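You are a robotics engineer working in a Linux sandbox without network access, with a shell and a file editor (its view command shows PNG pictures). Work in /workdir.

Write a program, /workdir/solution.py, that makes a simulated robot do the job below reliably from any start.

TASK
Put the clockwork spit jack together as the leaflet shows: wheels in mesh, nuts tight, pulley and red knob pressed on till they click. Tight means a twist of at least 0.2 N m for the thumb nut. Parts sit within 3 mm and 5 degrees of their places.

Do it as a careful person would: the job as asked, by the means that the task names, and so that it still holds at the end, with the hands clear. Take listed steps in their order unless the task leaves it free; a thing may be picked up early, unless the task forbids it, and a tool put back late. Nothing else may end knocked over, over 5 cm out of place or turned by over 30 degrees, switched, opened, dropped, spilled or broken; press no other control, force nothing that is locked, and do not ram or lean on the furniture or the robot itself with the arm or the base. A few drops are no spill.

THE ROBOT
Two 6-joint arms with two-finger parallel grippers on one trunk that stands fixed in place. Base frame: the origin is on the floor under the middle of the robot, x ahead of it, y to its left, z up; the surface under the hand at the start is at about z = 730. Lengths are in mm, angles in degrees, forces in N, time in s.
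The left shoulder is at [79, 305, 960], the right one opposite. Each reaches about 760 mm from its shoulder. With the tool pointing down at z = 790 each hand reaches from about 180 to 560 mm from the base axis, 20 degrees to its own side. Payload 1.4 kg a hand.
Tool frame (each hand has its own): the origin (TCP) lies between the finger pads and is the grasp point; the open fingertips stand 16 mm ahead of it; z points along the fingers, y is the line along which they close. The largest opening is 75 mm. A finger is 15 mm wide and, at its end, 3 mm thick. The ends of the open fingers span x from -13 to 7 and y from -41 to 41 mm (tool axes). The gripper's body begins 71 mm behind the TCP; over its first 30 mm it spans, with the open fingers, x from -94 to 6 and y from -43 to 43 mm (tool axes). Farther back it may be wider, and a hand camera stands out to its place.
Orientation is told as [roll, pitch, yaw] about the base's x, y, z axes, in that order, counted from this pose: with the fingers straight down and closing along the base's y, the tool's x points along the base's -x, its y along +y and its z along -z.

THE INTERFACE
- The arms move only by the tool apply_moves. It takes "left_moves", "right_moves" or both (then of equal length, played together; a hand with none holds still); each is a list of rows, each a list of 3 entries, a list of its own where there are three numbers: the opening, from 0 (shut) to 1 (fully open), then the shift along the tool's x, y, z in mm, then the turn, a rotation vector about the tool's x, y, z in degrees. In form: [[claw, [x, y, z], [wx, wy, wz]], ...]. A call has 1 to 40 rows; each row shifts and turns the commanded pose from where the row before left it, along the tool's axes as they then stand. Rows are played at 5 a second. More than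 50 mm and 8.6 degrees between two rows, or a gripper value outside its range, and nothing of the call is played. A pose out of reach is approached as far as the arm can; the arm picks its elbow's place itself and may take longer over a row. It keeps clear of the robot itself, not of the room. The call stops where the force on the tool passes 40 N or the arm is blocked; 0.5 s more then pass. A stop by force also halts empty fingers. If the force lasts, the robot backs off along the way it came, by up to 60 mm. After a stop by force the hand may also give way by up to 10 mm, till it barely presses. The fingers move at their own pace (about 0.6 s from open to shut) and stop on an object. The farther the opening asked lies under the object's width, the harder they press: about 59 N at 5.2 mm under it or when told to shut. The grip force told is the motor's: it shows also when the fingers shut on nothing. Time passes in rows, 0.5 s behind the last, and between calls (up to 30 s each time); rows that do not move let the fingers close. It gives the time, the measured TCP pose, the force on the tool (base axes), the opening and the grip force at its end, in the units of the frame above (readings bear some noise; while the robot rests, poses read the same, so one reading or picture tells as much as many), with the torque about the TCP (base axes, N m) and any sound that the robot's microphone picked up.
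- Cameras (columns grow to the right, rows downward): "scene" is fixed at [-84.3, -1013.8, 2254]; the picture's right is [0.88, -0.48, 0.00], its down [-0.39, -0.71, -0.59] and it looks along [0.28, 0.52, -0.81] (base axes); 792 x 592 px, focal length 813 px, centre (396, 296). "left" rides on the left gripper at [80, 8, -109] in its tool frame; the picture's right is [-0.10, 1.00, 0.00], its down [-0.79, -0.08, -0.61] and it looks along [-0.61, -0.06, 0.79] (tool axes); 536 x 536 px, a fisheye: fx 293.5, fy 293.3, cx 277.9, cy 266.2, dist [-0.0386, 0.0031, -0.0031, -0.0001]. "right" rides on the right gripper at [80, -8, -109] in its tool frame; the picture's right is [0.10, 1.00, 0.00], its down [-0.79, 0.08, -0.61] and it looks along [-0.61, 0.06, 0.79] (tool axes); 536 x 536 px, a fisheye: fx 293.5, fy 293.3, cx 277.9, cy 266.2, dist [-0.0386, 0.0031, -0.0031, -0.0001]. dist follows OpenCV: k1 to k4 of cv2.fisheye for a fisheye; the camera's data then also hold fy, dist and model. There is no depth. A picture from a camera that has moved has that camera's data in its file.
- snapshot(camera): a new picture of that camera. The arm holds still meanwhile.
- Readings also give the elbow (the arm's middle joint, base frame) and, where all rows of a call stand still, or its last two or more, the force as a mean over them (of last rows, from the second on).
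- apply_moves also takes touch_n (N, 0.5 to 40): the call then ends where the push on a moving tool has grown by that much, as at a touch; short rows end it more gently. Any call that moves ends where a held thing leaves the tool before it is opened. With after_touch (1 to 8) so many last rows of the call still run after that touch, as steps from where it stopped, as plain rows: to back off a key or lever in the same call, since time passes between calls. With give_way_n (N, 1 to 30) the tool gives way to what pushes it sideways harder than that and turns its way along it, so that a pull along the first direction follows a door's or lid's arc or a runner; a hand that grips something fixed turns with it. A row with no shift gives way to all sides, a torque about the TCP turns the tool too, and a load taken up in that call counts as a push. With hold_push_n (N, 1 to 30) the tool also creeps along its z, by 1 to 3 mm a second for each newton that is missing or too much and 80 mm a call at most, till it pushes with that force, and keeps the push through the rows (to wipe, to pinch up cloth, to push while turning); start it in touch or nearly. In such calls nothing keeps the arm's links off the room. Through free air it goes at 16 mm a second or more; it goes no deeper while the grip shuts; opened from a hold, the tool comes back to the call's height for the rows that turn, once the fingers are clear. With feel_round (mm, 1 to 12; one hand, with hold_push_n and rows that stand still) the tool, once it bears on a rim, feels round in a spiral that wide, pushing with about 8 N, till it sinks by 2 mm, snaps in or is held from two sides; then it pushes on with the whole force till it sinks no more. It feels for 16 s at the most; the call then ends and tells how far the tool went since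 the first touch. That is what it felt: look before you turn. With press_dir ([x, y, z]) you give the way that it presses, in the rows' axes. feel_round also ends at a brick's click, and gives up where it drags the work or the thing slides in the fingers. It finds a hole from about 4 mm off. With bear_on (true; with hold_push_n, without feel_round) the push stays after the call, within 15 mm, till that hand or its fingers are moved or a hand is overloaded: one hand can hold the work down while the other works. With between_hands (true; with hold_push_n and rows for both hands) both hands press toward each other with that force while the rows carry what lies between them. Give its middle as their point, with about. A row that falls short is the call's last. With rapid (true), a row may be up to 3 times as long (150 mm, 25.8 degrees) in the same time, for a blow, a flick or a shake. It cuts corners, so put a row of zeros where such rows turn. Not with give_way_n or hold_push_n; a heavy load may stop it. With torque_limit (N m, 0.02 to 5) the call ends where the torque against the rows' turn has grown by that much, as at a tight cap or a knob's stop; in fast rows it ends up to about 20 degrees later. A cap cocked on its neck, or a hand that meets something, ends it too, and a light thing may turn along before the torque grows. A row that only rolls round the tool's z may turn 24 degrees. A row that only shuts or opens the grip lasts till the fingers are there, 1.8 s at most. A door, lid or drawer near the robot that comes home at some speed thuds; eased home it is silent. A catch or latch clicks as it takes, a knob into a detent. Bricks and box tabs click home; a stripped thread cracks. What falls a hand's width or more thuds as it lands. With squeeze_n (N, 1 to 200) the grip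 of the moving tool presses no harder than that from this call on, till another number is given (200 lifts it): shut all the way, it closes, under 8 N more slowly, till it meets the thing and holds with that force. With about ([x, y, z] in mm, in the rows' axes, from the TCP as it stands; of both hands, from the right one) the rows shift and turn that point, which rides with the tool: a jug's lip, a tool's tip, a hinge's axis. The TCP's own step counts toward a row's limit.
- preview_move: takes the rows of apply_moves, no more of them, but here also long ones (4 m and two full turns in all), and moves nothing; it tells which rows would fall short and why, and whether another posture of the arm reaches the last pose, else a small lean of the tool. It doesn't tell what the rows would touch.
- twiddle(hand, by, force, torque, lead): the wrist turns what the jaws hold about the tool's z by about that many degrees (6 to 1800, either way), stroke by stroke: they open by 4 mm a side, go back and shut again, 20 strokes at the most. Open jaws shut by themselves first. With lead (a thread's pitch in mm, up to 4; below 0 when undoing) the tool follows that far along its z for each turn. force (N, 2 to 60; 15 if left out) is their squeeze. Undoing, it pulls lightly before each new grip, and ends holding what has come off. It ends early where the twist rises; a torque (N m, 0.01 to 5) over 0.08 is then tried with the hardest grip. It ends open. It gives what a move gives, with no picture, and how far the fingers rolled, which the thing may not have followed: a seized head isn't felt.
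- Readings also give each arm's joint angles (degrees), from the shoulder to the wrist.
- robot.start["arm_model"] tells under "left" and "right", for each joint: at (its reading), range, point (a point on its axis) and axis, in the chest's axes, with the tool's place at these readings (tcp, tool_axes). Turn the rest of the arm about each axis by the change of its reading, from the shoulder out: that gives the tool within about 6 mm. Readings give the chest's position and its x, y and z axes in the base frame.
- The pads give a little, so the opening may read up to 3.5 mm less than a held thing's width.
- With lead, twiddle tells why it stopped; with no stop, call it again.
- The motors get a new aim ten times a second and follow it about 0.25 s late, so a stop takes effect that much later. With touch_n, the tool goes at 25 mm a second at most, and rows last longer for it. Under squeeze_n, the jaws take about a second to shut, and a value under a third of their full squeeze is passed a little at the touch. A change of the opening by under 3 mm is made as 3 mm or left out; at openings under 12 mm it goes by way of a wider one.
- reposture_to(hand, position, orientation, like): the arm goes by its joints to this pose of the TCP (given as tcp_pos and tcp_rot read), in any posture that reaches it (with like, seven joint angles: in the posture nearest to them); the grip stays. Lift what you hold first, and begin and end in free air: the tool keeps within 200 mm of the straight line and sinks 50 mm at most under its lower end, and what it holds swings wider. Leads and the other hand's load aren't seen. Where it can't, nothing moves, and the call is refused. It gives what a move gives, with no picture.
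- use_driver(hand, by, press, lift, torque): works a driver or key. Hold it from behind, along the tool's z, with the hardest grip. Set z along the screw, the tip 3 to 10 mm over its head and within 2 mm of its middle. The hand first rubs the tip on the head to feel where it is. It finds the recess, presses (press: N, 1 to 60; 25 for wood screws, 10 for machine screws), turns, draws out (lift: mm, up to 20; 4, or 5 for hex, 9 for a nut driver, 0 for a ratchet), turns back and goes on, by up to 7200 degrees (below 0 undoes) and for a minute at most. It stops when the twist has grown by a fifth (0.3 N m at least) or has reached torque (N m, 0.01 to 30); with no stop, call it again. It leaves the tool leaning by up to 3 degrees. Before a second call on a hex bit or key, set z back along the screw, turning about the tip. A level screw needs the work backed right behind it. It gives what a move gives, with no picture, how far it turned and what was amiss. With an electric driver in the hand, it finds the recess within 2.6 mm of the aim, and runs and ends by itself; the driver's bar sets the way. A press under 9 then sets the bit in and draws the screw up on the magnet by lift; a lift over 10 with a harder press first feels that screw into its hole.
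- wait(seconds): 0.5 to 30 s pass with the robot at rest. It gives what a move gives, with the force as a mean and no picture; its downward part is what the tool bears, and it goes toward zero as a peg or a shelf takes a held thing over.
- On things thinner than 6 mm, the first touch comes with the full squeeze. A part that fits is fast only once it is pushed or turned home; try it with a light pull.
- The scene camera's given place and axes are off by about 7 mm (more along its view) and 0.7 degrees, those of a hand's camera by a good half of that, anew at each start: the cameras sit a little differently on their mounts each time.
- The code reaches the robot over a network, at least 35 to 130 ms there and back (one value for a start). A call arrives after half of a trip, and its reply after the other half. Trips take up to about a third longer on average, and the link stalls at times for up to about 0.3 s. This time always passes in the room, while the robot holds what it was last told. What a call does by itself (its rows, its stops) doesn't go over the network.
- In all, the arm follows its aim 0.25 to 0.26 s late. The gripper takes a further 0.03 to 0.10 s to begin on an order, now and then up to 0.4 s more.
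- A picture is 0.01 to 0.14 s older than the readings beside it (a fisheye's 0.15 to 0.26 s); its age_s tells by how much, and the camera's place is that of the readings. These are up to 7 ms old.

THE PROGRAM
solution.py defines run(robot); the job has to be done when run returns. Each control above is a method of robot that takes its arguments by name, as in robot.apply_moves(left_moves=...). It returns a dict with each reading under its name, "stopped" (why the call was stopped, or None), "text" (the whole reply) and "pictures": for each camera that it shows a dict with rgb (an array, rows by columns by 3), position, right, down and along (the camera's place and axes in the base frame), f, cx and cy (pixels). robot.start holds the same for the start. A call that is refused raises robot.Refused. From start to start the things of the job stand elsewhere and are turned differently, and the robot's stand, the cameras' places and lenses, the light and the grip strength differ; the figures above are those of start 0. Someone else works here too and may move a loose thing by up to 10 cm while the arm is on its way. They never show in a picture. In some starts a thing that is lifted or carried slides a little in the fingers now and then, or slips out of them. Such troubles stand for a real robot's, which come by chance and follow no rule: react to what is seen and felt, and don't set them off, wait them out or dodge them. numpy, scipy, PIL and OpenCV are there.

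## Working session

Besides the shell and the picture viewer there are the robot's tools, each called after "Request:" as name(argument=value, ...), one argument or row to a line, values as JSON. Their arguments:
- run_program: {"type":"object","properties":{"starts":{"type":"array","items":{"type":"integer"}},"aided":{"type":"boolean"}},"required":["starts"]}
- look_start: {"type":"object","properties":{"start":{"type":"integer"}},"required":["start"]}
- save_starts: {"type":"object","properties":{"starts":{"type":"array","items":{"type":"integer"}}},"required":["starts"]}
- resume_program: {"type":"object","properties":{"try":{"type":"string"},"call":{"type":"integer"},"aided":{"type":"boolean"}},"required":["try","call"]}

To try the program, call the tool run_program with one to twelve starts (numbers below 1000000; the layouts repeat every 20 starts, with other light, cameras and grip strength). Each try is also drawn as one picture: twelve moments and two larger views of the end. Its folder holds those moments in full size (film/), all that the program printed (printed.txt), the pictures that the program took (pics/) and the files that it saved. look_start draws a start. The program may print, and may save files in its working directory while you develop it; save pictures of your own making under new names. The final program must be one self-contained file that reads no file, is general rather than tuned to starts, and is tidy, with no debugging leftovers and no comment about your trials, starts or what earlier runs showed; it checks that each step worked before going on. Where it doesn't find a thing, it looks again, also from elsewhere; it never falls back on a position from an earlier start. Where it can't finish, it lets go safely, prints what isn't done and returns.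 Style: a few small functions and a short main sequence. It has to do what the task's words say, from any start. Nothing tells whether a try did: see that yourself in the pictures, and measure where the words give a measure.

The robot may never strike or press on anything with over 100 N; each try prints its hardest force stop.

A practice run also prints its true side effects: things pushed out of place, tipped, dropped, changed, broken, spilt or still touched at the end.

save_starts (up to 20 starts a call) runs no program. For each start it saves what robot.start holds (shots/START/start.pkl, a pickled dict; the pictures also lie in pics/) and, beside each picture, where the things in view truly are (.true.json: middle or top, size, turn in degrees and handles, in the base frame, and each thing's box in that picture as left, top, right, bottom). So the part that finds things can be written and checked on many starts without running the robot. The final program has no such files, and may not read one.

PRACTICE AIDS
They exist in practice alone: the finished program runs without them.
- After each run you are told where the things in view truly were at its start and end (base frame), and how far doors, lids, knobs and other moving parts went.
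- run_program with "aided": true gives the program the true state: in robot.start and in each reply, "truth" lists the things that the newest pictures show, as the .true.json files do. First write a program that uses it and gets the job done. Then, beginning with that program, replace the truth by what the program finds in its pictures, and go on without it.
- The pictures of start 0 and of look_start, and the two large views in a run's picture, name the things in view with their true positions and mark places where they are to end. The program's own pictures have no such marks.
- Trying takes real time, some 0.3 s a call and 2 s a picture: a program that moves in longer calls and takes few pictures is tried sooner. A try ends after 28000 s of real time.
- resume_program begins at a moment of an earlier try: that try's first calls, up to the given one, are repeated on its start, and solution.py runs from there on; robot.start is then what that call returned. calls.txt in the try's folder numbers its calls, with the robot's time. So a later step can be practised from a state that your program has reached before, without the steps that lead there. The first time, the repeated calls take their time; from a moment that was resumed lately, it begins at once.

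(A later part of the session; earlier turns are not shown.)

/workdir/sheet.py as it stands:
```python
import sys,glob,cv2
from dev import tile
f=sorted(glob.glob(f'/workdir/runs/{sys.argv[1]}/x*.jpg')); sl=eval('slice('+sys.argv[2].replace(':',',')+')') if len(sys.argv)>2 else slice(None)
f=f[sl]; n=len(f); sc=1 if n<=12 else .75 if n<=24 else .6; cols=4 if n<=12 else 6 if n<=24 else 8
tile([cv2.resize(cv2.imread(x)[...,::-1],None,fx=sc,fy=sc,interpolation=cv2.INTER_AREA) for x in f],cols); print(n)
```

```bash
cd /workdir && tail -28 runs/010_start13/log.txt | cut -c1-260; python3 sheet.py 010_start13
```

```text
[39] apply r 21  [407.3, -76.8, 1034.5] F [-0.2, 0.2, -0.4] M [-0.02, -0.08, -0.02] w 15.3 0.0 right joints allow a turn about the tool's z of: [120.0, -120.0]
[41] apply r 34  [300.8, -468.9, 933.8] F [0.7, -1.0, 0.7] M [0.01, 0.01, -0.01] w 15.3 0.1 right joints allow a turn about the tool's z of: [140.0, -100.0]
[41] ## calib [ 3.5  8.4  2.4  5.2  5.3 17.2  1.7  8.3  1.   6.2  5.2  2.1]
[41] ## checkpoint cal
[42] apply l 40  [534.7, 70.7, 909.5] F [-2.9, 2.4, -1.8] M [-0.02, -0.05, 0.0] w 53.5 0.0 left joints allow a turn about the tool's z of: [120.0, -110.0]
[43] apply l 13  [506.3, -30.6, 861.6] F [4.3, -3.7, 0.2] M [-0.01, 0.01, -0.03] w 53.5 0.2 left joints allow a turn about the tool's z of: [130.0, -110.0]
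[44] apply l 5  [508.2, -33.9, 793.9] F [0.3, -0.8, 1.2] M [-0.01, 0.01, -0.02] w 53.5 0.2 left joints allow a turn about the tool's z of: [130.0, -110.0]
[45] apply l 1  [508.8, -35.7, 791.1] F [3.2, -0.7, 1.4] M [0.17, 0.08, -0.05] w 53.5 0.2 left joints allow a turn about the tool's z of: [130.0, -110.0]
[46] apply l 1  [508.3, -35.7, 791.4] F [-1.7, 2.7, 0.8] M [-0.03, 0.09, -0.1] w 53.6 0.3 left joints allow a turn about the tool's z of: [130.0, -110.0]
[47] apply l 1  [508.2, -35.8, 791.4] F [0.1, 0.6, -0.2] M [0.03, 0.13, -0.18] w 53.6 0.2 left joints allow a turn about the tool's z of: [130.0, -110.0]
[48] apply l 1  [507.3, -35.9, 791.5] F [-0.2, 1.8, -0.6] M [-0.03, 0.1, -0.14] w 53.5 0.2 left joints allow a turn about the tool's z of: [130.0, -110.0]
[48] ## [-2.3  1.4 -0.7]
[49] apply l 1 {'squeeze_n': 60} [505.7, -36.6, 791.5] F [1.4, 0.3, 1.2] M [-0.14, 0.07, -0.15] w 40.5 57.8 left joints allow a turn about the tool's z of: [130.0, -110.0]
[51] apply l 1  [505.4, -36.0, 792.2] F [0.6, 1.3, -3.7] M [-0.07, -0.04, -0.08] w 40.5 58.5 left joints allow a turn about the tool's z of: [130.0, -110.0]
[51] ## 10 [ 0.  -1.6  0.5 -0.2  0.  -0.1] [ 0.6  1.3 -3.7]
[52] apply l 1  [500.6, -33.0, 792.1] F [-3.5, 4.0, -4.9] M [-0.29, -0.1, -0.22] w 40.7 58.0 left joints allow a turn about the tool's z of: [130.0, -110.0]
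[52] ## 20 [-4.5  1.2  1.6  0.5  1.3  0. ] [-3.5  4.  -4.9]
[53] apply l 1  [496.0, -29.9, 792.3] F [-2.2, 3.2, -6.5] M [-0.2, -0.08, -0.01] w 40.5 57.7 left joints allow a turn about the tool's z of: [130.0, -110.0]
[53] ## 30 [-9.3  4.   2.2  1.4  2.8  0.3] [-2.2  3.2 -6.5]
[54] apply l 1  [486.4, -23.9, 792.8] F [-4.8, 6.1, -6.7] M [-0.56, 0.02, 0.19] w 40.7 57.3 left joints allow a turn about the tool's z of: [130.0, -110.0]
[54] ## 40 [-19.1   9.5   3.2   2.6   5.3   0.7] [-4.8  6.1 -6.7]
[55] apply l 1  [478.8, -19.8, 793.2] F [-3.8, 3.5, -9.5] M [-0.35, -0.12, 0.06] w 40.7 57.8 left joints allow a turn about the tool's z of: [130.0, -110.0]
[55] ## 50 [-26.5  13.6   4.    4.    7.4   0.8] [-3.8  3.5 -9.5]
[56] apply l 1  [477.3, -18.6, 795.8] F [-7.1, 5.7, -13.7] M [-0.14, -0.11, -0.01] w 40.5 58.3 left joints allow a turn about the tool's z of: [130.0, -110.0]
[56] ## 60 [-28.   14.6   6.8   4.6   8.3   0.8] [ -7.1   5.7 -13.7]
[57] apply l 1  [479.4, -19.8, 807.3] F [-4.5, 3.6, -12.1] M [-0.12, -0.09, -0.01] w 40.5 58.6 left joints allow a turn about the tool's z of: [130.0, -110.0]
[57] ## 70 [-26.3  13.4  17.4   4.5   8.2   0.7] [ -4.5   3.6 -12.1]
[58] ## 0.1949501241140227 [-32.5  16.4  17.8   3.3   4.5   0.7]
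2
```

View /workdir/v/m.png

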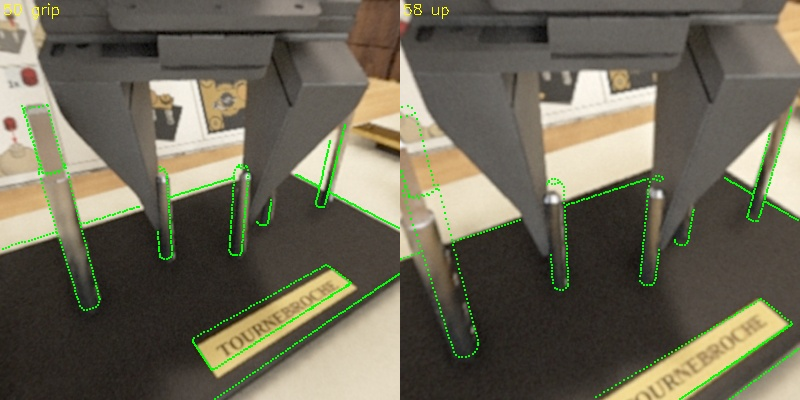

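```bash
cd /workdir && ls -la . src t && wc -l src/*.py t/*.py && cat src/05_head.py src/10_geometry.py src/20_shapes.py src/25_models.py
```

```text
.:
total 156
drwxr-xr-x  9 agent agent  4096 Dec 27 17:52 .
drwxr-xr-x 22 root  root   4096 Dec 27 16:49 ..
-rw-r--r--  1 agent agent  1277 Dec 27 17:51 _t.py
-rw-r--r--  1 agent agent  4288 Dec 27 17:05 ba.py
-rw-r--r--  1 agent agent  1444 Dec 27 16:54 base.py
-rw-r--r--  1 agent agent   314 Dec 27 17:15 build.py
-rw-r--r--  1 agent agent  6883 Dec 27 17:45 dev.py
-rw-r--r--  1 agent agent  2088 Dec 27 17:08 errm.py
-rw-r--r--  1 agent agent  2526 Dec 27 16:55 kin.py
-rw-r--r--  1 agent agent  1608 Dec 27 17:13 m_frame.py
-rw-r--r--  1 agent agent  2216 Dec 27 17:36 m_grip.py
-rw-r--r--  1 agent agent  1542 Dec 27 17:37 m_grip2.py
-rw-r--r--  1 agent agent  4345 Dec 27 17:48 m_parts.py
-rw-r--r--  1 agent agent  1565 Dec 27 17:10 meas.py
-rw-r--r--  1 agent agent   634 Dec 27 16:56 mont.py
drwxr-xr-x  2 agent agent  4096 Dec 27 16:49 pics
drwxr-xr-x 21 agent agent  4096 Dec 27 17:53 runs
-rw-r--r--  1 agent agent   403 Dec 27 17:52 sheet.py
drwxr-xr-x 22 agent agent  4096 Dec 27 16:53 shots
-rw-r--r--  1 agent agent 43428 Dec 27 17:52 solution.py
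drwxr-xr-x  2 agent agent  4096 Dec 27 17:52 src
drwxr-xr-x  3 agent agent  4096 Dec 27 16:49 start0
-rw-r--r--  1 agent agent   378 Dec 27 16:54 summ.py
drwxr-xr-x  2 agent agent  4096 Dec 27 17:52 t
drwxr-xr-x  2 agent agent  4096 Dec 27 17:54 v

src:
total 72
drwxr-xr-x 2 agent agent 4096 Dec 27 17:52 .
drwxr-xr-x 9 agent agent 4096 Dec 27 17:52 ..
-rw-r--r-- 1 agent agent  230 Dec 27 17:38 05_head.py
-rw-r--r-- 1 agent agent 2330 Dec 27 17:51 10_geometry.py
-rw-r--r-- 1 agent agent 6066 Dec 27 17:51 20_shapes.py
-rw-r--r-- 1 agent agent 4700 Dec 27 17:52 25_models.py
-rw-r--r-- 1 agent agent 5283 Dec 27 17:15 30_views.py
-rw-r--r-- 1 agent agent 8880 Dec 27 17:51 40_arm.py
-rw-r--r-- 1 agent agent 1087 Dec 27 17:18 50_fit.py
-rw-r--r-- 1 agent agent 4594 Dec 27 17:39 55_calib.py
-rw-r--r-- 1 agent agent 4172 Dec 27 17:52 60_bench.py

t:
total 28
drwxr-xr-x 2 agent agent 4096 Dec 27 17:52 .
drwxr-xr-x 9 agent agent 4096 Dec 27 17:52 ..
-rw-r--r-- 1 agent agent 5040 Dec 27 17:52 common.py
-rw-r--r-- 1 agent agent 1451 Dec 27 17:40 data.py
-rw-r--r-- 1 agent agent 1024 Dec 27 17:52 e1.py
-rw-r--r-- 1 agent agent 1306 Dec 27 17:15 settle.py
    8 src/05_head.py
   80 src/10_geometry.py
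  111 src/20_shapes.py
   60 src/25_models.py
   97 src/30_views.py
  165 src/40_arm.py
   20 src/50_fit.py
   80 src/55_calib.py
   75 src/60_bench.py
   70 t/common.py
   26 t/data.py
   12 t/e1.py
   24 t/settle.py
  828 total
from functools import cache, cached_property

import cv2
import numpy as np
from scipy.spatial.transform import Rotation

LENS_CIRCLE = 300
BRASS, STEEL, BLACK, BLUE, COPPER, BRONZE, BEECH, RED, FINGER, MAT, WOOD, PEG = range(12)
# ---------------------------------------------------------------- geometry

UP = np.array([0.0, 0.0, 1.0])


def unit(v):
    return v / np.maximum(np.linalg.norm(v, axis=-1, keepdims=True), 1e-12)


def turn(axis, degrees=1.0):
    """Rotation matrix for the rotation vector axis * degrees."""
    return cv2.Rodrigues(np.radians(np.asarray(axis, float) * degrees))[0]


def turn_of(R):
    """Rotation vector of a matrix, in degrees."""
    return Rotation.from_matrix(R[:3, :3]).as_rotvec(degrees=True)


def pose(p=(0, 0, 0), R=None):
    T = np.eye(4)
    T[:3, 3] = p
    if R is not None:
        T[:3, :3] = R
    return T


def inverse(T):
    return pose(-T[:3, :3].T @ T[:3, 3], T[:3, :3].T)


def carry(T, points):
    return np.asarray(points, float) @ T[:3, :3].T + T[:3, 3]


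def nudged(T, step, about=None):
    """T shifted by step[:3] (mm) and turned by step[3:] (degrees) about a point, all in outer axes."""
    about = T[:3, 3] if about is None else about
    R = turn(step[3:])
    return pose(about + step[:3] + R @ (T[:3, 3] - about), R @ T[:3, :3])


def gap(A, B):
    """The step that takes pose B to pose A."""
    return np.r_[A[:3, 3] - B[:3, 3], turn_of(A[:3, :3] @ B[:3, :3].T)]


def swing(a, b):
    """The least rotation that takes direction a to direction b."""
    axis = np.cross(a, b)
    angle = np.degrees(np.arctan2(np.linalg.norm(axis), a @ b))
    return turn(unit(axis if np.linalg.norm(axis) > 1e-9 else np.cross(a, [0.6, 0.8, 0.0])), angle)


def angle_between(a, b):
    return np.degrees(np.arccos(np.clip(unit(a) @ unit(b), -1, 1)))


def heading(v):
    return np.degrees(np.arctan2(v[1], v[0]))


def wrap(angle, period=360.0):
    return (angle + period / 2) % period - period / 2


def spin(axis, degrees, vectors):
    """Each vector turned about one unit axis by its own angle."""
    angle, vectors = np.radians(degrees)[..., None], np.asarray(vectors, float)
    along = (vectors @ axis)[..., None] * axis
    return along + (vectors - along) * np.cos(angle) + np.cross(axis, vectors) * np.sin(angle)


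def spun(axis, a, b):
    """The angles about a unit axis that take the vectors a toward the vectors b."""
    return np.degrees(np.arctan2(np.cross(a, b) @ axis, (a * b).sum(-1) - (a @ axis) * (b @ axis)))


def raised(T, height):
    return pose([0, 0, height]) @ T
# ---------------------------------------------------------------- shapes of things

class Shape:
    """A rigid thing: edges that a camera may see, and convex solids that hide what lies behind them."""

    def __init__(self, *pieces):
        self.edges = np.concatenate([p[0] for p in pieces])    # start, end and the normals of both faces
        self.sharp = np.concatenate([p[1] for p in pieces])
        solids = [s for p in pieces for s in p[2]]
        self.planes = np.concatenate([planes for planes, _ in solids])
        self.first = np.cumsum([0] + [len(planes) for planes, _ in solids[:-1]])
        self.stuff = np.array([stuff for _, stuff in solids])
        self.corners = self.edges[:, 0]
        self.middle = (self.corners.min(0) + self.corners.max(0)) / 2
        self.radius = np.linalg.norm(self.corners - self.middle, axis=1).max()

    def distance(self, points):
        """About how far points in the thing's own axes lie outside it."""
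        heights = self.planes[:, :3].astype(np.float32) @ points.T.astype(np.float32) - self.planes[:, 3:].astype(np.float32)
        return np.maximum.reduceat(heights, self.first).min(0)

    @cached_property
    def skin(self):
        """Points all over the surface, some 3 mm apart."""
        grid = np.stack(np.meshgrid(*[np.arange(a + 1, b, 3.0) for a, b in zip(self.corners.min(0), self.corners.max(0))]), -1)
        grid = np.concatenate([layer[np.abs(self.distance(layer) + 1.5) < 1.5] for layer in grid.reshape(len(grid), -1, 3)])
        points = np.concatenate([self.corners, *[np.linspace(a, b, int(np.linalg.norm(b - a) / 3) + 2) for a, b in self.edges[:, :2]], grid])
        return points[np.unique(np.round(points / 2.5), axis=0, return_index=True)[1]]

    def outline(self, T, eye, spacing):
        """Points and directions along the edges that face the eye, about one to each spacing."""
        a, b, n1, n2 = self.edges.transpose(1, 0, 2)
        look = carry(inverse(T), eye) - a
        one, two = (look * n1).sum(1) > 0, (look * n2).sum(1) > 0
        shown = (one != two) | (self.sharp & one)
        a, step = a[shown], (b - a)[shown]
        ends = np.cumsum(np.linalg.norm(np.cross(step, unit(look[shown])), axis=1))
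        at = np.arange(spacing / 2, ends[-1], spacing)
        i = np.searchsorted(ends, at)
        share = 1 - (ends[i] - at) / np.diff(np.r_[0, ends])[i]
        return carry(T, a[i] + step[i] * share[:, None]), unit(step[i]) @ T[:3, :3].T

    def cast(self, T, eye, rays):
        """How far each ray from the eye goes till it meets the thing (inf if never), and the stuff it meets."""
        eye, rays = carry(inverse(T), eye), rays @ T[:3, :3]
        depth, stuff = np.full(len(rays), np.inf), np.full(len(rays), -1)
        near = np.linalg.norm(np.cross(rays, self.middle - eye), axis=1) < self.radius
        if near.any():
            rate = (self.planes[:, :3] @ rays[near].T).astype(np.float32) + np.float32(1e-9)
            reach = (self.planes[:, 3] - self.planes[:, :3] @ eye).astype(np.float32)[:, None] / rate
            enter = np.maximum.reduceat(np.where(rate < 0, reach, 0), self.first)
            leave = np.minimum.reduceat(np.where(rate > 0, reach, np.inf), self.first)
            enter[enter >= leave] = np.inf
            depth[near] = enter.min(0)
            stuff[near] = np.where(np.isfinite(depth[near]), self.stuff[enter.argmin(0)], -1)
        return depth, stuff


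def stack(rings, stuff, solid=True):
    """A piece whose skin runs through rings of points, from below to above, each counter-clockwise."""
    rings = np.asarray(rings, float)
    beside = np.roll(rings, -1, 1)
    sides = unit(np.cross(beside[1:] - rings[:-1], rings[1:] - beside[:-1]))
    lids = [unit(np.cross(r, np.roll(r, -1, 0)).sum(0)) for r in rings]
    faces = np.concatenate([[np.tile(-lids[0], (rings.shape[1], 1))], sides, [np.tile(lids[-1], (rings.shape[1], 1))]])
    edges = np.concatenate([np.stack([rings, beside, faces[:-1], faces[1:]], 2).reshape(-1, 4, 3),
                            np.stack([rings[:-1], rings[1:], np.roll(sides, 1, 1), sides], 2).reshape(-1, 4, 3)])
    solids = []
    for k in range(len(sides) if solid else 0):
        if (rings[k + 1].mean(0) - rings[k].mean(0)) @ lids[k] > 0.05:
            normals = np.vstack([sides[k], -lids[k], lids[k + 1]])
            solids.append((np.c_[normals, (rings[k:k + 2].reshape(-1, 3) @ normals.T).max(0)], stuff))
    return edges, (edges[:, 2] * edges[:, 3]).sum(1) < 0.6, solids


def lathe(profile, stuff, at=(0, 0), T=np.eye(4), sides=20, solid=True):
    """A round piece about an upright axis; the profile lists radius, height, radius, height and so on."""
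    angles = (np.arange(sides) + 0.5) * 2 * np.pi / sides
    ring = np.c_[np.cos(angles), np.sin(angles), 0 * angles] / np.cos(np.pi / sides) ** 0.7
    return stack([carry(T, ring * r + [*at, z]) for r, z in np.reshape(profile, (-1, 2))], stuff, solid)


def slab(polygon, low, high, stuff, T=np.eye(4)):
    return stack([carry(T, [[x, y, z] for x, y in polygon]) for z in (low, high)], stuff)


def block(x0, x1, y0, y1, low, high, stuff, T=np.eye(4)):
    return slab([(x0, y0), (x1, y0), (x1, y1), (x0, y1)], low, high, stuff, T)


def hole(radius, z, at=(0, 0), facing=1, sides=20):
    """The rim of a bore in a face that looks up (facing 1) or down (-1)."""
    edges = lathe([radius, z, radius, z + 1], 0, at, sides=sides)[0][:sides].copy()
    edges[:, 2:] = facing * UP
    return edges, np.ones(sides, bool), []


def rounded(piece):
    """A piece whose creases don't show."""
    return piece[0], piece[1] & False, piece[2]


def unseen(piece):
    """A piece that takes up room, but whose edges are too ragged to look for."""
    return piece[0] * [[1], [1], [0], [0]], piece[1] & False, piece[2]


def ring(major, minor, T, stuff):
    """A ring about T's z axis."""
    section = [[major + minor * np.cos(a), 0, -minor * np.sin(a)] for a in np.arange(8) * np.pi / 4]
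    return rounded(stack([carry(T @ pose(R=turn(UP, angle)), section) for angle in range(0, 361, 24)], stuff))
TABLE_TOP, MAT_TOP = 730.0, 742.0
PLATE = 13.0    # height of the frame's plate top over its feet
STUDS = [(-88.0, 40.0), (-88.0, -40.0), (90.0, 0.0)]
ARBOR, PINS = (-52.8, 0.0), [(-12.6, 9.2), (18.5, -6.9), (47.1, 5.1)]

FRAME = Shape(rounded(block(-107.8, 107.8, -57.8, 57.8, PLATE - 4.2, PLATE, BLACK)), block(-25.2, 49.6, -51.4, -37.8, PLATE, PLATE + 0.3, BRASS),
              *[lathe([2.7, PLATE, 2.7, 85.5, 1.3, 87.2], STEEL, at, sides=12) for at in STUDS],
              *[lathe([3, PLATE, 3, 58.2, 1.6, 60.6], STEEL, at, sides=12) for at in PINS],
              lathe([4, PLATE, 4, 75.3], STEEL, ARBOR, sides=12), block(ARBOR[0] - 3, ARBOR[0] + 3, -3, 3, 75.3, 95, STEEL))
MAT_SHAPE = Shape(rounded(block(-124.5, 124.5, -443.7, 443.7, -12, 0, MAT)))
DECK = PLATE + 56 + 4.9    # height of the bridge's top
PAWL_PIN, BELL_POST = (-80.1, -8.1), (44.5, 0.0)
ON_EDGE = turn([1, 0, 0], 90)


def wheel(inner, root, tip, low, high):
    return [lathe([root, low, root, high], BRASS, sides=28), hole(inner, high), unseen(lathe([tip, low + 1, tip, high - 1], BRASS, solid=False))]


def saw(tip, root, height):
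    outline = [radius * turn(UP, 30 * k + lead)[:, 0] for k in range(12) for radius, lead in ((root, -1), (tip, 0))]
    return stack([np.add(outline, z * UP) for z in (0, height)], BLUE, solid=False)


BARREL = Shape(lathe([26.3, 0, 26.3, 18], BLUE, sides=28), lathe([29.4, 18, 29.4, 23.5], BRASS, sides=28), lathe([8, 23.5, 8, 55], STEEL),
               hole(4, 55), unseen(lathe([34, 19, 34, 23], BRASS, solid=False)))
LARGE_WHEEL = Shape(lathe([6.3, 0, 6.3, 27], STEEL), unseen(lathe([10.5, 18, 10.5, 24], STEEL)), *wheel(19, 23.3, 28, 27, 31),
                    lathe([7.8, 31, 7.8, 55], BRASS), lathe([4.9, 55, 4.9, 69, 3.6, 71], STEEL))
SMALL_WHEEL = Shape(lathe([6.3, 0, 6.3, 34], STEEL), unseen(lathe([10.5, 26, 10.5, 32], STEEL)), *wheel(15, 19.3, 24, 34, 38),
                    lathe([7.8, 38, 7.8, 55], BRASS))
FLY = Shape(lathe([6.2, 0, 6.2, 43], STEEL), unseen(lathe([10.5, 33, 10.5, 40], STEEL)), lathe([6.2, 43, 6.2, 55], BRASS),
            block(6.2, 21.2, -0.9, 0.9, 43, 55, COPPER), block(-21.2, -6.2, -0.9, 0.9, 43, 55, COPPER))
PILLAR = Shape(lathe([7.9, 0, 7.9, 5, 6.3, 7, 6.3, 14, 7.6, 28, 6.3, 42, 6.3, 49, 7.9, 51, 7.9, 56], STEEL), hole(3.3, 56), hole(3.3, 0, facing=-1))
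BRIDGE = Shape(block(-102, -72.1, -51.8, 51.8, 0, 4.9, BRASS), block(-72.1, 104.3, -18.4, 18.9, 0, 4.9, BRASS),
               *[hole(3.5, 4.9, at) for at in STUDS], hole(4.5, 4.9, ARBOR), hole(5.9, 4.9, PINS[0]),
               lathe([2.5, 4.9, 2.5, 16.5, 1.3, 18], STEEL, PAWL_PIN, sides=12), lathe([4.8, 4.9, 4.8, 26.2], STEEL, BELL_POST, sides=12),
               lathe([2.9, 26.2, 2.9, 43.5, 1.5, 45.2], STEEL, BELL_POST, sides=12))
NUT = Shape(lathe([6, 0, 6, 4], BRASS), lathe([12.6, 4, 12.6, 15], BRASS), hole(3, 15), hole(3, 0, facing=-1))
RATCHET = Shape(saw(15.8, 13.2, 9), unseen(lathe([13, 0, 13, 9], BLUE)), hole(3.7, 9, sides=4), hole(3.7, 0, facing=-1, sides=4))
PAWL = Shape(lathe([6, 0, 6, 9], STEEL), slab([(4, -4), (22.3, -1.5), (22.3, 1.5), (4, 4)], 0, 9, STEEL), hole(2.9, 9), hole(2.9, 0, facing=-1))
KEY = Shape(lathe([6.2, 0, 6.2, 20, 4, 24], BLACK), *[ring(9, 2.3, pose([x, 0, 31.2], ON_EDGE), BLACK) for x in (-11.1, 11.1)])
PULLEY = Shape(lathe([15.1, 0, 15.1, 1.2, 10.5, 6.5, 15.1, 11.8, 15.1, 13], BEECH, sides=24), hole(5, 0, facing=-1))
BELL = Shape(lathe([24.7, 0, 24.2, 5, 22.7, 10, 19, 15, 12.5, 18.5, 7.9, 19.6], BRONZE, sides=28), lathe([7.9, 19.6, 7.9, 30.4], BRONZE), hole(3.1, 30.4))
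KNOB = Shape(lathe([6.6, 0, 6.6, 12, 4.4, 14.8, 1.8, 15.7], RED), hole(3, 0, facing=-1))

# A finger from root to tip: height along the tool's z, far and near side (x), inner and outer face (y).
FINGER_RINGS = [(-63.7, -75, 8.5, 5.0, 23.6), (-51.2, -54.5, 9.2, 1.8, 21.7), (-12.6, -26, 8.0, 0.4, 6.7), (9, -8, 7.5, 0, 3.3),
                (16, -2.8, 6.8, 0, 2.5)]
PALM = Shape(block(-100, 12, -66, 66, -130, -61, FINGER))
WRIST = Shape(block(-96, 9, -62, 62, -105, -61, FINGER), lathe([45, -260, 45, -105], FINGER, (-44, 0), sides=8),
              block(0, 70, -20, 20, -150, -115, FINGER), block(62, 106, -28, 28, -140, -95, FINGER))


@cache
def fingers(opening, margin=0.0):
    """Both fingers in the tool's axes, thicker by a margin on all sides."""
    return Shape(*[stack([[[x, side * (opening / 2 + y), z + margin * (z > 0)]
                           for x, y in [(far - margin, inner - margin), (near + margin, inner - margin),
                                        (near + margin, outer + margin), (far - margin, outer + margin)][::side]]
                          for z, far, near, inner, outer in FINGER_RINGS], FINGER) for side in (1, -1)])
```

```bash
cd /workdir && cat src/30_views.py src/40_arm.py
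```

```text
# ---------------------------------------------------------------- pictures

class View:
    """A picture with the pose T of its camera; masks are the things that ride with the camera."""

    def __init__(self, picture, T=None):
        self.rgb = picture["rgb"]
        self.focal = np.array([picture["f"], picture.get("fy", picture["f"])])
        self.centre = np.array([picture["cx"], picture["cy"]])
        self.dist = picture.get("dist")
        axes = np.array([picture["right"], picture["down"], picture["along"]]).T
        self.told = pose(picture["position"], Rotation.from_matrix(axes).as_matrix())
        self.T = self.told if T is None else T
        self.masks = []

    @cached_property
    def slopes(self):
        """Squared colour slope at each pixel, as a vector at twice the slope's angle."""
        soft = cv2.GaussianBlur(self.rgb.astype(np.float32), (0, 0), 0.6)
        gx, gy = (cv2.Scharr(soft, -1, *way, scale=1 / 32) for way in ((1, 0), (0, 1)))
        return np.dstack([(gx * gx - gy * gy).mean(2), 2 * (gx * gy).mean(2)])

    @property
    def eye(self):
        return self.T[:3, 3]

    def stretch(self, angle):
        return np.polyval([*self.dist[::-1], 1], angle * angle)

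    def project(self, points):
        v = (points - self.eye) @ self.T[:3, :3]
        if self.dist is None:
            return v[..., :2] / v[..., 2:] * self.focal + self.centre
        side = np.maximum(np.hypot(v[..., 0], v[..., 1]), 1e-9)
        angle = np.minimum(np.arctan2(side, v[..., 2]), 1.5)
        return v[..., :2] * (angle * self.stretch(angle) / side)[..., None] * self.focal + self.centre

    def rays(self, pixels):
        flat = (pixels - self.centre) / self.focal
        if self.dist is None:
            return unit(np.concatenate([flat, np.ones_like(flat[..., :1])], -1)) @ self.T[:3, :3].T
        angle = bent = np.maximum(np.linalg.norm(flat, axis=-1, keepdims=True), 1e-9)
        for _ in range(5):
            angle = bent / self.stretch(angle)
        return np.concatenate([flat * np.sin(angle) / bent, np.cos(angle)], -1) @ self.T[:3, :3].T

    def inside(self, pixels, border=4):
        ok = ((pixels > border) & (pixels < np.array(self.rgb.shape[1::-1]) - border)).all(-1)
        return ok if self.dist is None else ok & (np.linalg.norm(pixels - self.centre, axis=-1) < LENS_CIRCLE - border)

    def sees(self, points, blockers=()):
        """Which points are in the picture and not behind one of the blockers, which are (shape, pose) pairs."""
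        ok = self.inside(self.project(points))
        far = np.linalg.norm(points - self.eye, axis=1)
        rays = (points - self.eye) / far[:, None]
        for shape, T in [(s, self.T @ M) for s, M in self.masks] + list(blockers):
            ok[ok] = shape.cast(T, self.eye, rays[ok])[0] > far[ok] - 0.8
        return ok

    def trace(self, shape, T, blockers=(), spacing=3.0):
        """Points on the visible edges of a thing, their pixels, the normals there, and the pixels moved per mm."""
        size = np.linalg.norm(carry(T, shape.middle) - self.eye) / self.focal[0]
        points, along = shape.outline(T, self.eye, spacing * size)
        ok = self.sees(points, [(shape, T), *blockers])
        points, along = points[ok], along[ok]
        pixels = self.project(points)
        rates = self.project(points + 0.01 * np.eye(3)[:, None]) * 100 - pixels * 100
        normals = unit(np.einsum("kni,nk->ni", rates, along))[:, ::-1] * [1, -1]
        return points, pixels, normals, np.einsum("kni,ni->nk", rates, normals)

    def edges_near(self, pixels, normals, reach):
        """Along each normal: the offsets in pixels of like-turned edges, and how clear they are (0 to 1)."""
        steps = np.arange(-reach - 1, reach + 2.0)
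        slopes = sample(self.slopes, pixels[:, None] + normals[:, None] * steps[:, None])
        twice = np.c_[normals[:, 0] ** 2 - normals[:, 1] ** 2, 2 * normals[:, 0] * normals[:, 1]]
        across = np.sqrt(np.maximum(2 * np.einsum("nsi,ni->ns", slopes, twice) - np.linalg.norm(slopes, axis=2), 0))
        before, here, after = across[:, :-2], across[:, 1:-1], across[:, 2:]
        peak = (here > before) & (here >= after)
        shift = 0.5 * (before - after) / np.minimum(before + after - 2 * here, -1e-6)
        return steps[1:-1] + np.where(peak, shift, 0), np.where(peak, here ** 2 / (here ** 2 + 4.0 ** 2), 0)

    def pull(self, shape, T, blockers, blur):
        """Normal equations for the step that lays a thing's edges on the picture's, and how many found one."""
        points, pixels, normals, rates = self.trace(shape, T, blockers)
        if len(points) < 4:
            return np.zeros((6, 6)), np.zeros(6), 0.0, 0
        offsets, clear = self.edges_near(pixels, normals, int(3 * blur + 1))
        odds = clear * np.exp(-0.5 * (offsets / blur) ** 2)
        weight = odds.sum(1) / (odds.sum(1) + 0.25)
        miss = (odds * offsets).sum(1) / (odds.sum(1) + 1e-9)
        J = np.c_[rates, np.radians(np.cross(points - T[:3, 3], rates))]
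        scaled = J.T * weight / (2 * blur) ** 2
        return scaled @ J, scaled @ miss, odds.max(1).sum(), len(points)


def sample(image, pixels):
    return cv2.remap(image, pixels.astype(np.float32), None, cv2.INTER_LINEAR, borderMode=cv2.BORDER_REPLICATE)
# ---------------------------------------------------------------- the arms

JOINTS = [0, 1, 3, 4, 5, 6]
FRICTION = np.array([0.35, 0.95, 0.45, 0.45, 0.4, 0.45])    # degrees that a joint trails its command
PLAY = np.array([0.2, 0.05, 0.0, 0.0, 0.06, 0.03])          # degrees that a link trails its motor
SAG = np.array([0.0, 0.055, 0.06, 0.35, 0.45, 0.0])         # degrees that a joint gives to each N m
STRETCH = 16    # degrees that the elbow stays bent
FINGERS_DOWN = np.diag([-1.0, 1.0, -1.0])


class Stuck(Exception):
    """A step that cannot be done as things stand."""


class Arm:
    """One arm, steered by true poses: fault holds its joint offsets and its camera's place on the mount."""

    def __init__(self, robot, side):
        self.robot, self.side = robot, side
        model, chest = robot.start["arm_model"][side], robot.start["chest position"]
        self.zero, self.limits = np.array(model["at"])[JOINTS], np.array(model["range"])[JOINTS]
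        self.pivots, self.axes = np.array(model["point"])[JOINTS] + chest, unit(np.array(model["axis"])[JOINTS])
        self.tip = pose(np.add(model["tcp"], chest), Rotation.from_matrix(np.transpose(model["tool_axes"])).as_matrix())
        self.base = self.pivots[0]
        self.fault, self.slack, self.q, self.claw = np.zeros(12), np.zeros(6), self.zero, 1.0
        self.note(robot.start)
        self.slack, self.aim = np.zeros(6), self.q
        self.lens = inverse(self.chain(self.q)[0]) @ View(robot.start["pictures"][side]).told

    @property
    def joints(self):
        return self.q + self.slack

    def chain(self, q):
        """The tool's pose at these joint angles, with each joint's axis and a point on it."""
        R, shift, axes, pivots = np.eye(3), np.zeros(3), np.zeros((6, 3)), np.zeros((6, 3))
        for i, angle in enumerate(np.radians(q - self.zero)):
            axes[i], pivots[i] = R @ self.axes[i], R @ self.pivots[i] + shift
            R = R @ cv2.Rodrigues(self.axes[i] * angle)[0]
            shift = pivots[i] - R @ self.pivots[i]
        return pose(shift, R) @ self.tip, axes, pivots

    def rates(self, q, point=None):
        """The tool's pose, and how a point riding with it shifts and turns for a degree of each joint."""
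        T, axes, pivots = self.chain(q)
        return T, np.vstack([np.radians(np.cross(axes, (T[:3, 3] if point is None else point) - pivots)).T, axes.T])

    def bend(self, q, fault):
        """How much farther the joints truly stand than they read."""
        T, axes, pivots = self.chain(q)
        middles = np.vstack([pivots[:1], (pivots[1:-1] + pivots[2:]) / 2, [carry(T, [-40, 0, -90])]])
        weights = np.triu(np.tile([0, 1.4, 1.0, 0.45, 0.4, 0.7], (6, 1))) * 9.81e-3
        arms = weights @ middles - weights.sum(1)[:, None] * pivots
        return fault[:6] + SAG * (axes[:, 1] * arms[:, 0] - axes[:, 0] * arms[:, 1])

    def tool(self, q=None, fault=None):
        q = self.joints if q is None else q
        return self.chain(q + self.bend(q, self.fault if fault is None else fault))[0]

    def mount(self, fault=None):
        return nudged(self.lens, (self.fault if fault is None else fault)[6:])

    def joints_for(self, poses):
        """The joint angles at which the chain ends in each of the poses."""
        (e1, n, _, _, e5, e6), (p1, p2, p3, p4, p5, p6) = self.axes, self.pivots
        wrist, M = p6 + e6 * ((p5 - p6) @ e6), poses @ inverse(self.tip)
        goal = M[:, :3, :3] @ wrist + M[:, :3, 3]
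        yaw = spun(e1, wrist - p1, goal - p1)
        goal, ahead, aside = (spin(e1, -yaw, v) for v in (goal - p1, M[:, :3, :3] @ e6, M[:, :3, :3] @ e5))
        pitch = spun(n, e5, np.cross(n, ahead) * np.sign(np.cross(n, e6) @ e5))
        lean = spun(e5, e6, spin(n, -pitch, ahead))
        roll = spun(e6, e5, spin(e5, -lean, spin(n, -pitch, aside)))
        upper, fore, span = (v - (v @ n)[..., None] * n for v in (p3 - p2, p4 - p3, goal + p1 - p2 - spin(n, pitch, wrist - p4)))
        cosine = ((span ** 2).sum(1) - upper @ upper - fore @ fore) / (2 * np.linalg.norm(upper) * np.linalg.norm(fore))
        elbow = np.degrees(np.arccos(np.clip(cosine, -1, 1))) * np.sign(spun(n, upper, fore)) - spun(n, upper, fore)
        shoulder = spun(n, upper + spin(n, elbow, fore), span)
        return wrap(self.zero + np.c_[yaw, shoulder, elbow, pitch - shoulder - elbow, lean, roll])

    def ease(self, poses):
        """By how many degrees the joints keep off their limits at each of these true poses."""
        q = self.joints_for(poses) - self.fault[:6] - SAG * [0, 5, 3, 1, 0, 0]
        return np.minimum(q - self.limits[:, 0] - [0, 0, STRETCH, 0, 0, 0], self.limits[:, 1] - q).min(1)

    def solve(self, T):
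        """The readings at which the tool truly stands at T."""
        if self.ease(T[None])[0] < 0:
            raise Stuck("a pose is out of reach")
        q = self.joints_for(T[None])[0]
        here, J = self.rates(q)
        q = q + np.linalg.solve(J.T @ J + 0.01 * np.eye(6), J.T @ gap(T, here))
        return q - self.bend(q, self.fault)

    def note(self, reply):
        """Takes in the readings of a reply."""
        self.reply = reply
        read = pose(reply[self.side + "_tcp_pos"],
                    Rotation.from_euler("xyz", reply[self.side + "_tcp_rot"], degrees=True).as_matrix() @ FINGERS_DOWN)
        rough = np.array(reply[self.side + "_joint angles"])[JOINTS]
        here, J = self.rates(rough)
        self.shift_to(rough + np.linalg.solve(J.T @ J + np.eye(6), J.T @ gap(read, here)))
        self.width = reply[self.side + "_gripper_width"]
        self.force = np.array(reply[self.side + "_wrist_force"])

    def shift_to(self, q):
        self.slack = np.clip(self.slack - (q - self.q), -PLAY, PLAY)
        self.q = q

    def play(self, aims, claw=None, **options):
        """Commands these joint angles one after the other; gives why the arm stopped, if it did."""
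        self.claw = self.claw if claw is None else claw
        rows, last = [], self.chain(self.aim)[0]
        for T in (self.chain(q)[0] for q in aims):
            step = gap(T, last)
            count = int(max(np.linalg.norm(step[:3]) / 48, np.linalg.norm(step[3:]) / 8.2)) + 1
            for _ in range(count):
                rows.append([self.claw, *((step.reshape(2, 3) / count) @ last[:3, :3]).tolist()])
                last = nudged(last, step / count)
        for first in range(0, len(rows), 40):
            self.note(self.robot.apply_moves(**{self.side + "_moves": rows[first:first + 40]}, **options))
            if self.reply["stopped"]:
                break
        self.aim = self.q if self.reply["stopped"] else aims[-1]
        return self.reply["stopped"]

    def follow(self, path, claw=None, **options):
        """Leads the links along a path of joint angles, with each command ahead by the joint's friction."""
        self.aim = self.q + np.clip(self.aim - self.q, -FRICTION, FRICTION)
        here, lead, aims = self.joints, self.aim - self.joints, []
        for q in path:
            way = np.clip((q - here) / 0.08, -1, 1)
            lead = lead * (1 - np.abs(way)) + way * (FRICTION + PLAY)
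            aims.append(q + lead)
            here = q
        return self.play(aims, claw, **options)

    def line(self, T, step=30.0, start=None, about=np.zeros(3)):
        """Joint angles along the way to T on which a point of the tool goes straight."""
        here, T = (X @ pose(about) for X in (self.tool() if start is None else start, T))
        way = gap(T, here)
        count = int(max(np.linalg.norm(way[:3]), 5 * np.linalg.norm(way[3:])) / step) + 1
        return [self.solve(nudged(here, way * k / count) @ pose(-about)) for k in range(1, count + 1)]

    def move(self, T, step=30.0, claw=None, **options):
        return self.follow(self.line(T, step), claw, **options)

    def settle(self, T, within=0.5, about=np.zeros(3), tries=4):
        """Repeats the command till a point of the tool rests near its place; gives what is still missing."""
        for k in range(tries + 1):
            miss = carry(T, about) - carry(self.tool(), about)
            if k == tries or np.linalg.norm(miss * [1, 1, 0.5]) < within:
                return miss
            self.follow([self.solve(T)])

    def grip(self, opening, **options):
        """Sets the fingers' opening (mm) with the arm at rest."""
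        self.play([self.aim], float(np.clip(opening / 75, 0, 1)), **options)

    def look(self):
        return self.own(View(self.robot.snapshot(camera=self.side)["pictures"][self.side]), self.joints, self.width)

    def own(self, view, q, width):
        """Places a view that this arm took at the given readings."""
        view.arm, view.q, view.width, view.T = self, q, width, self.tool(q) @ self.mount()
        view.masks = [(shape, inverse(self.mount())) for shape in (PALM, fingers(round(width), 1.0))]
        return view
```

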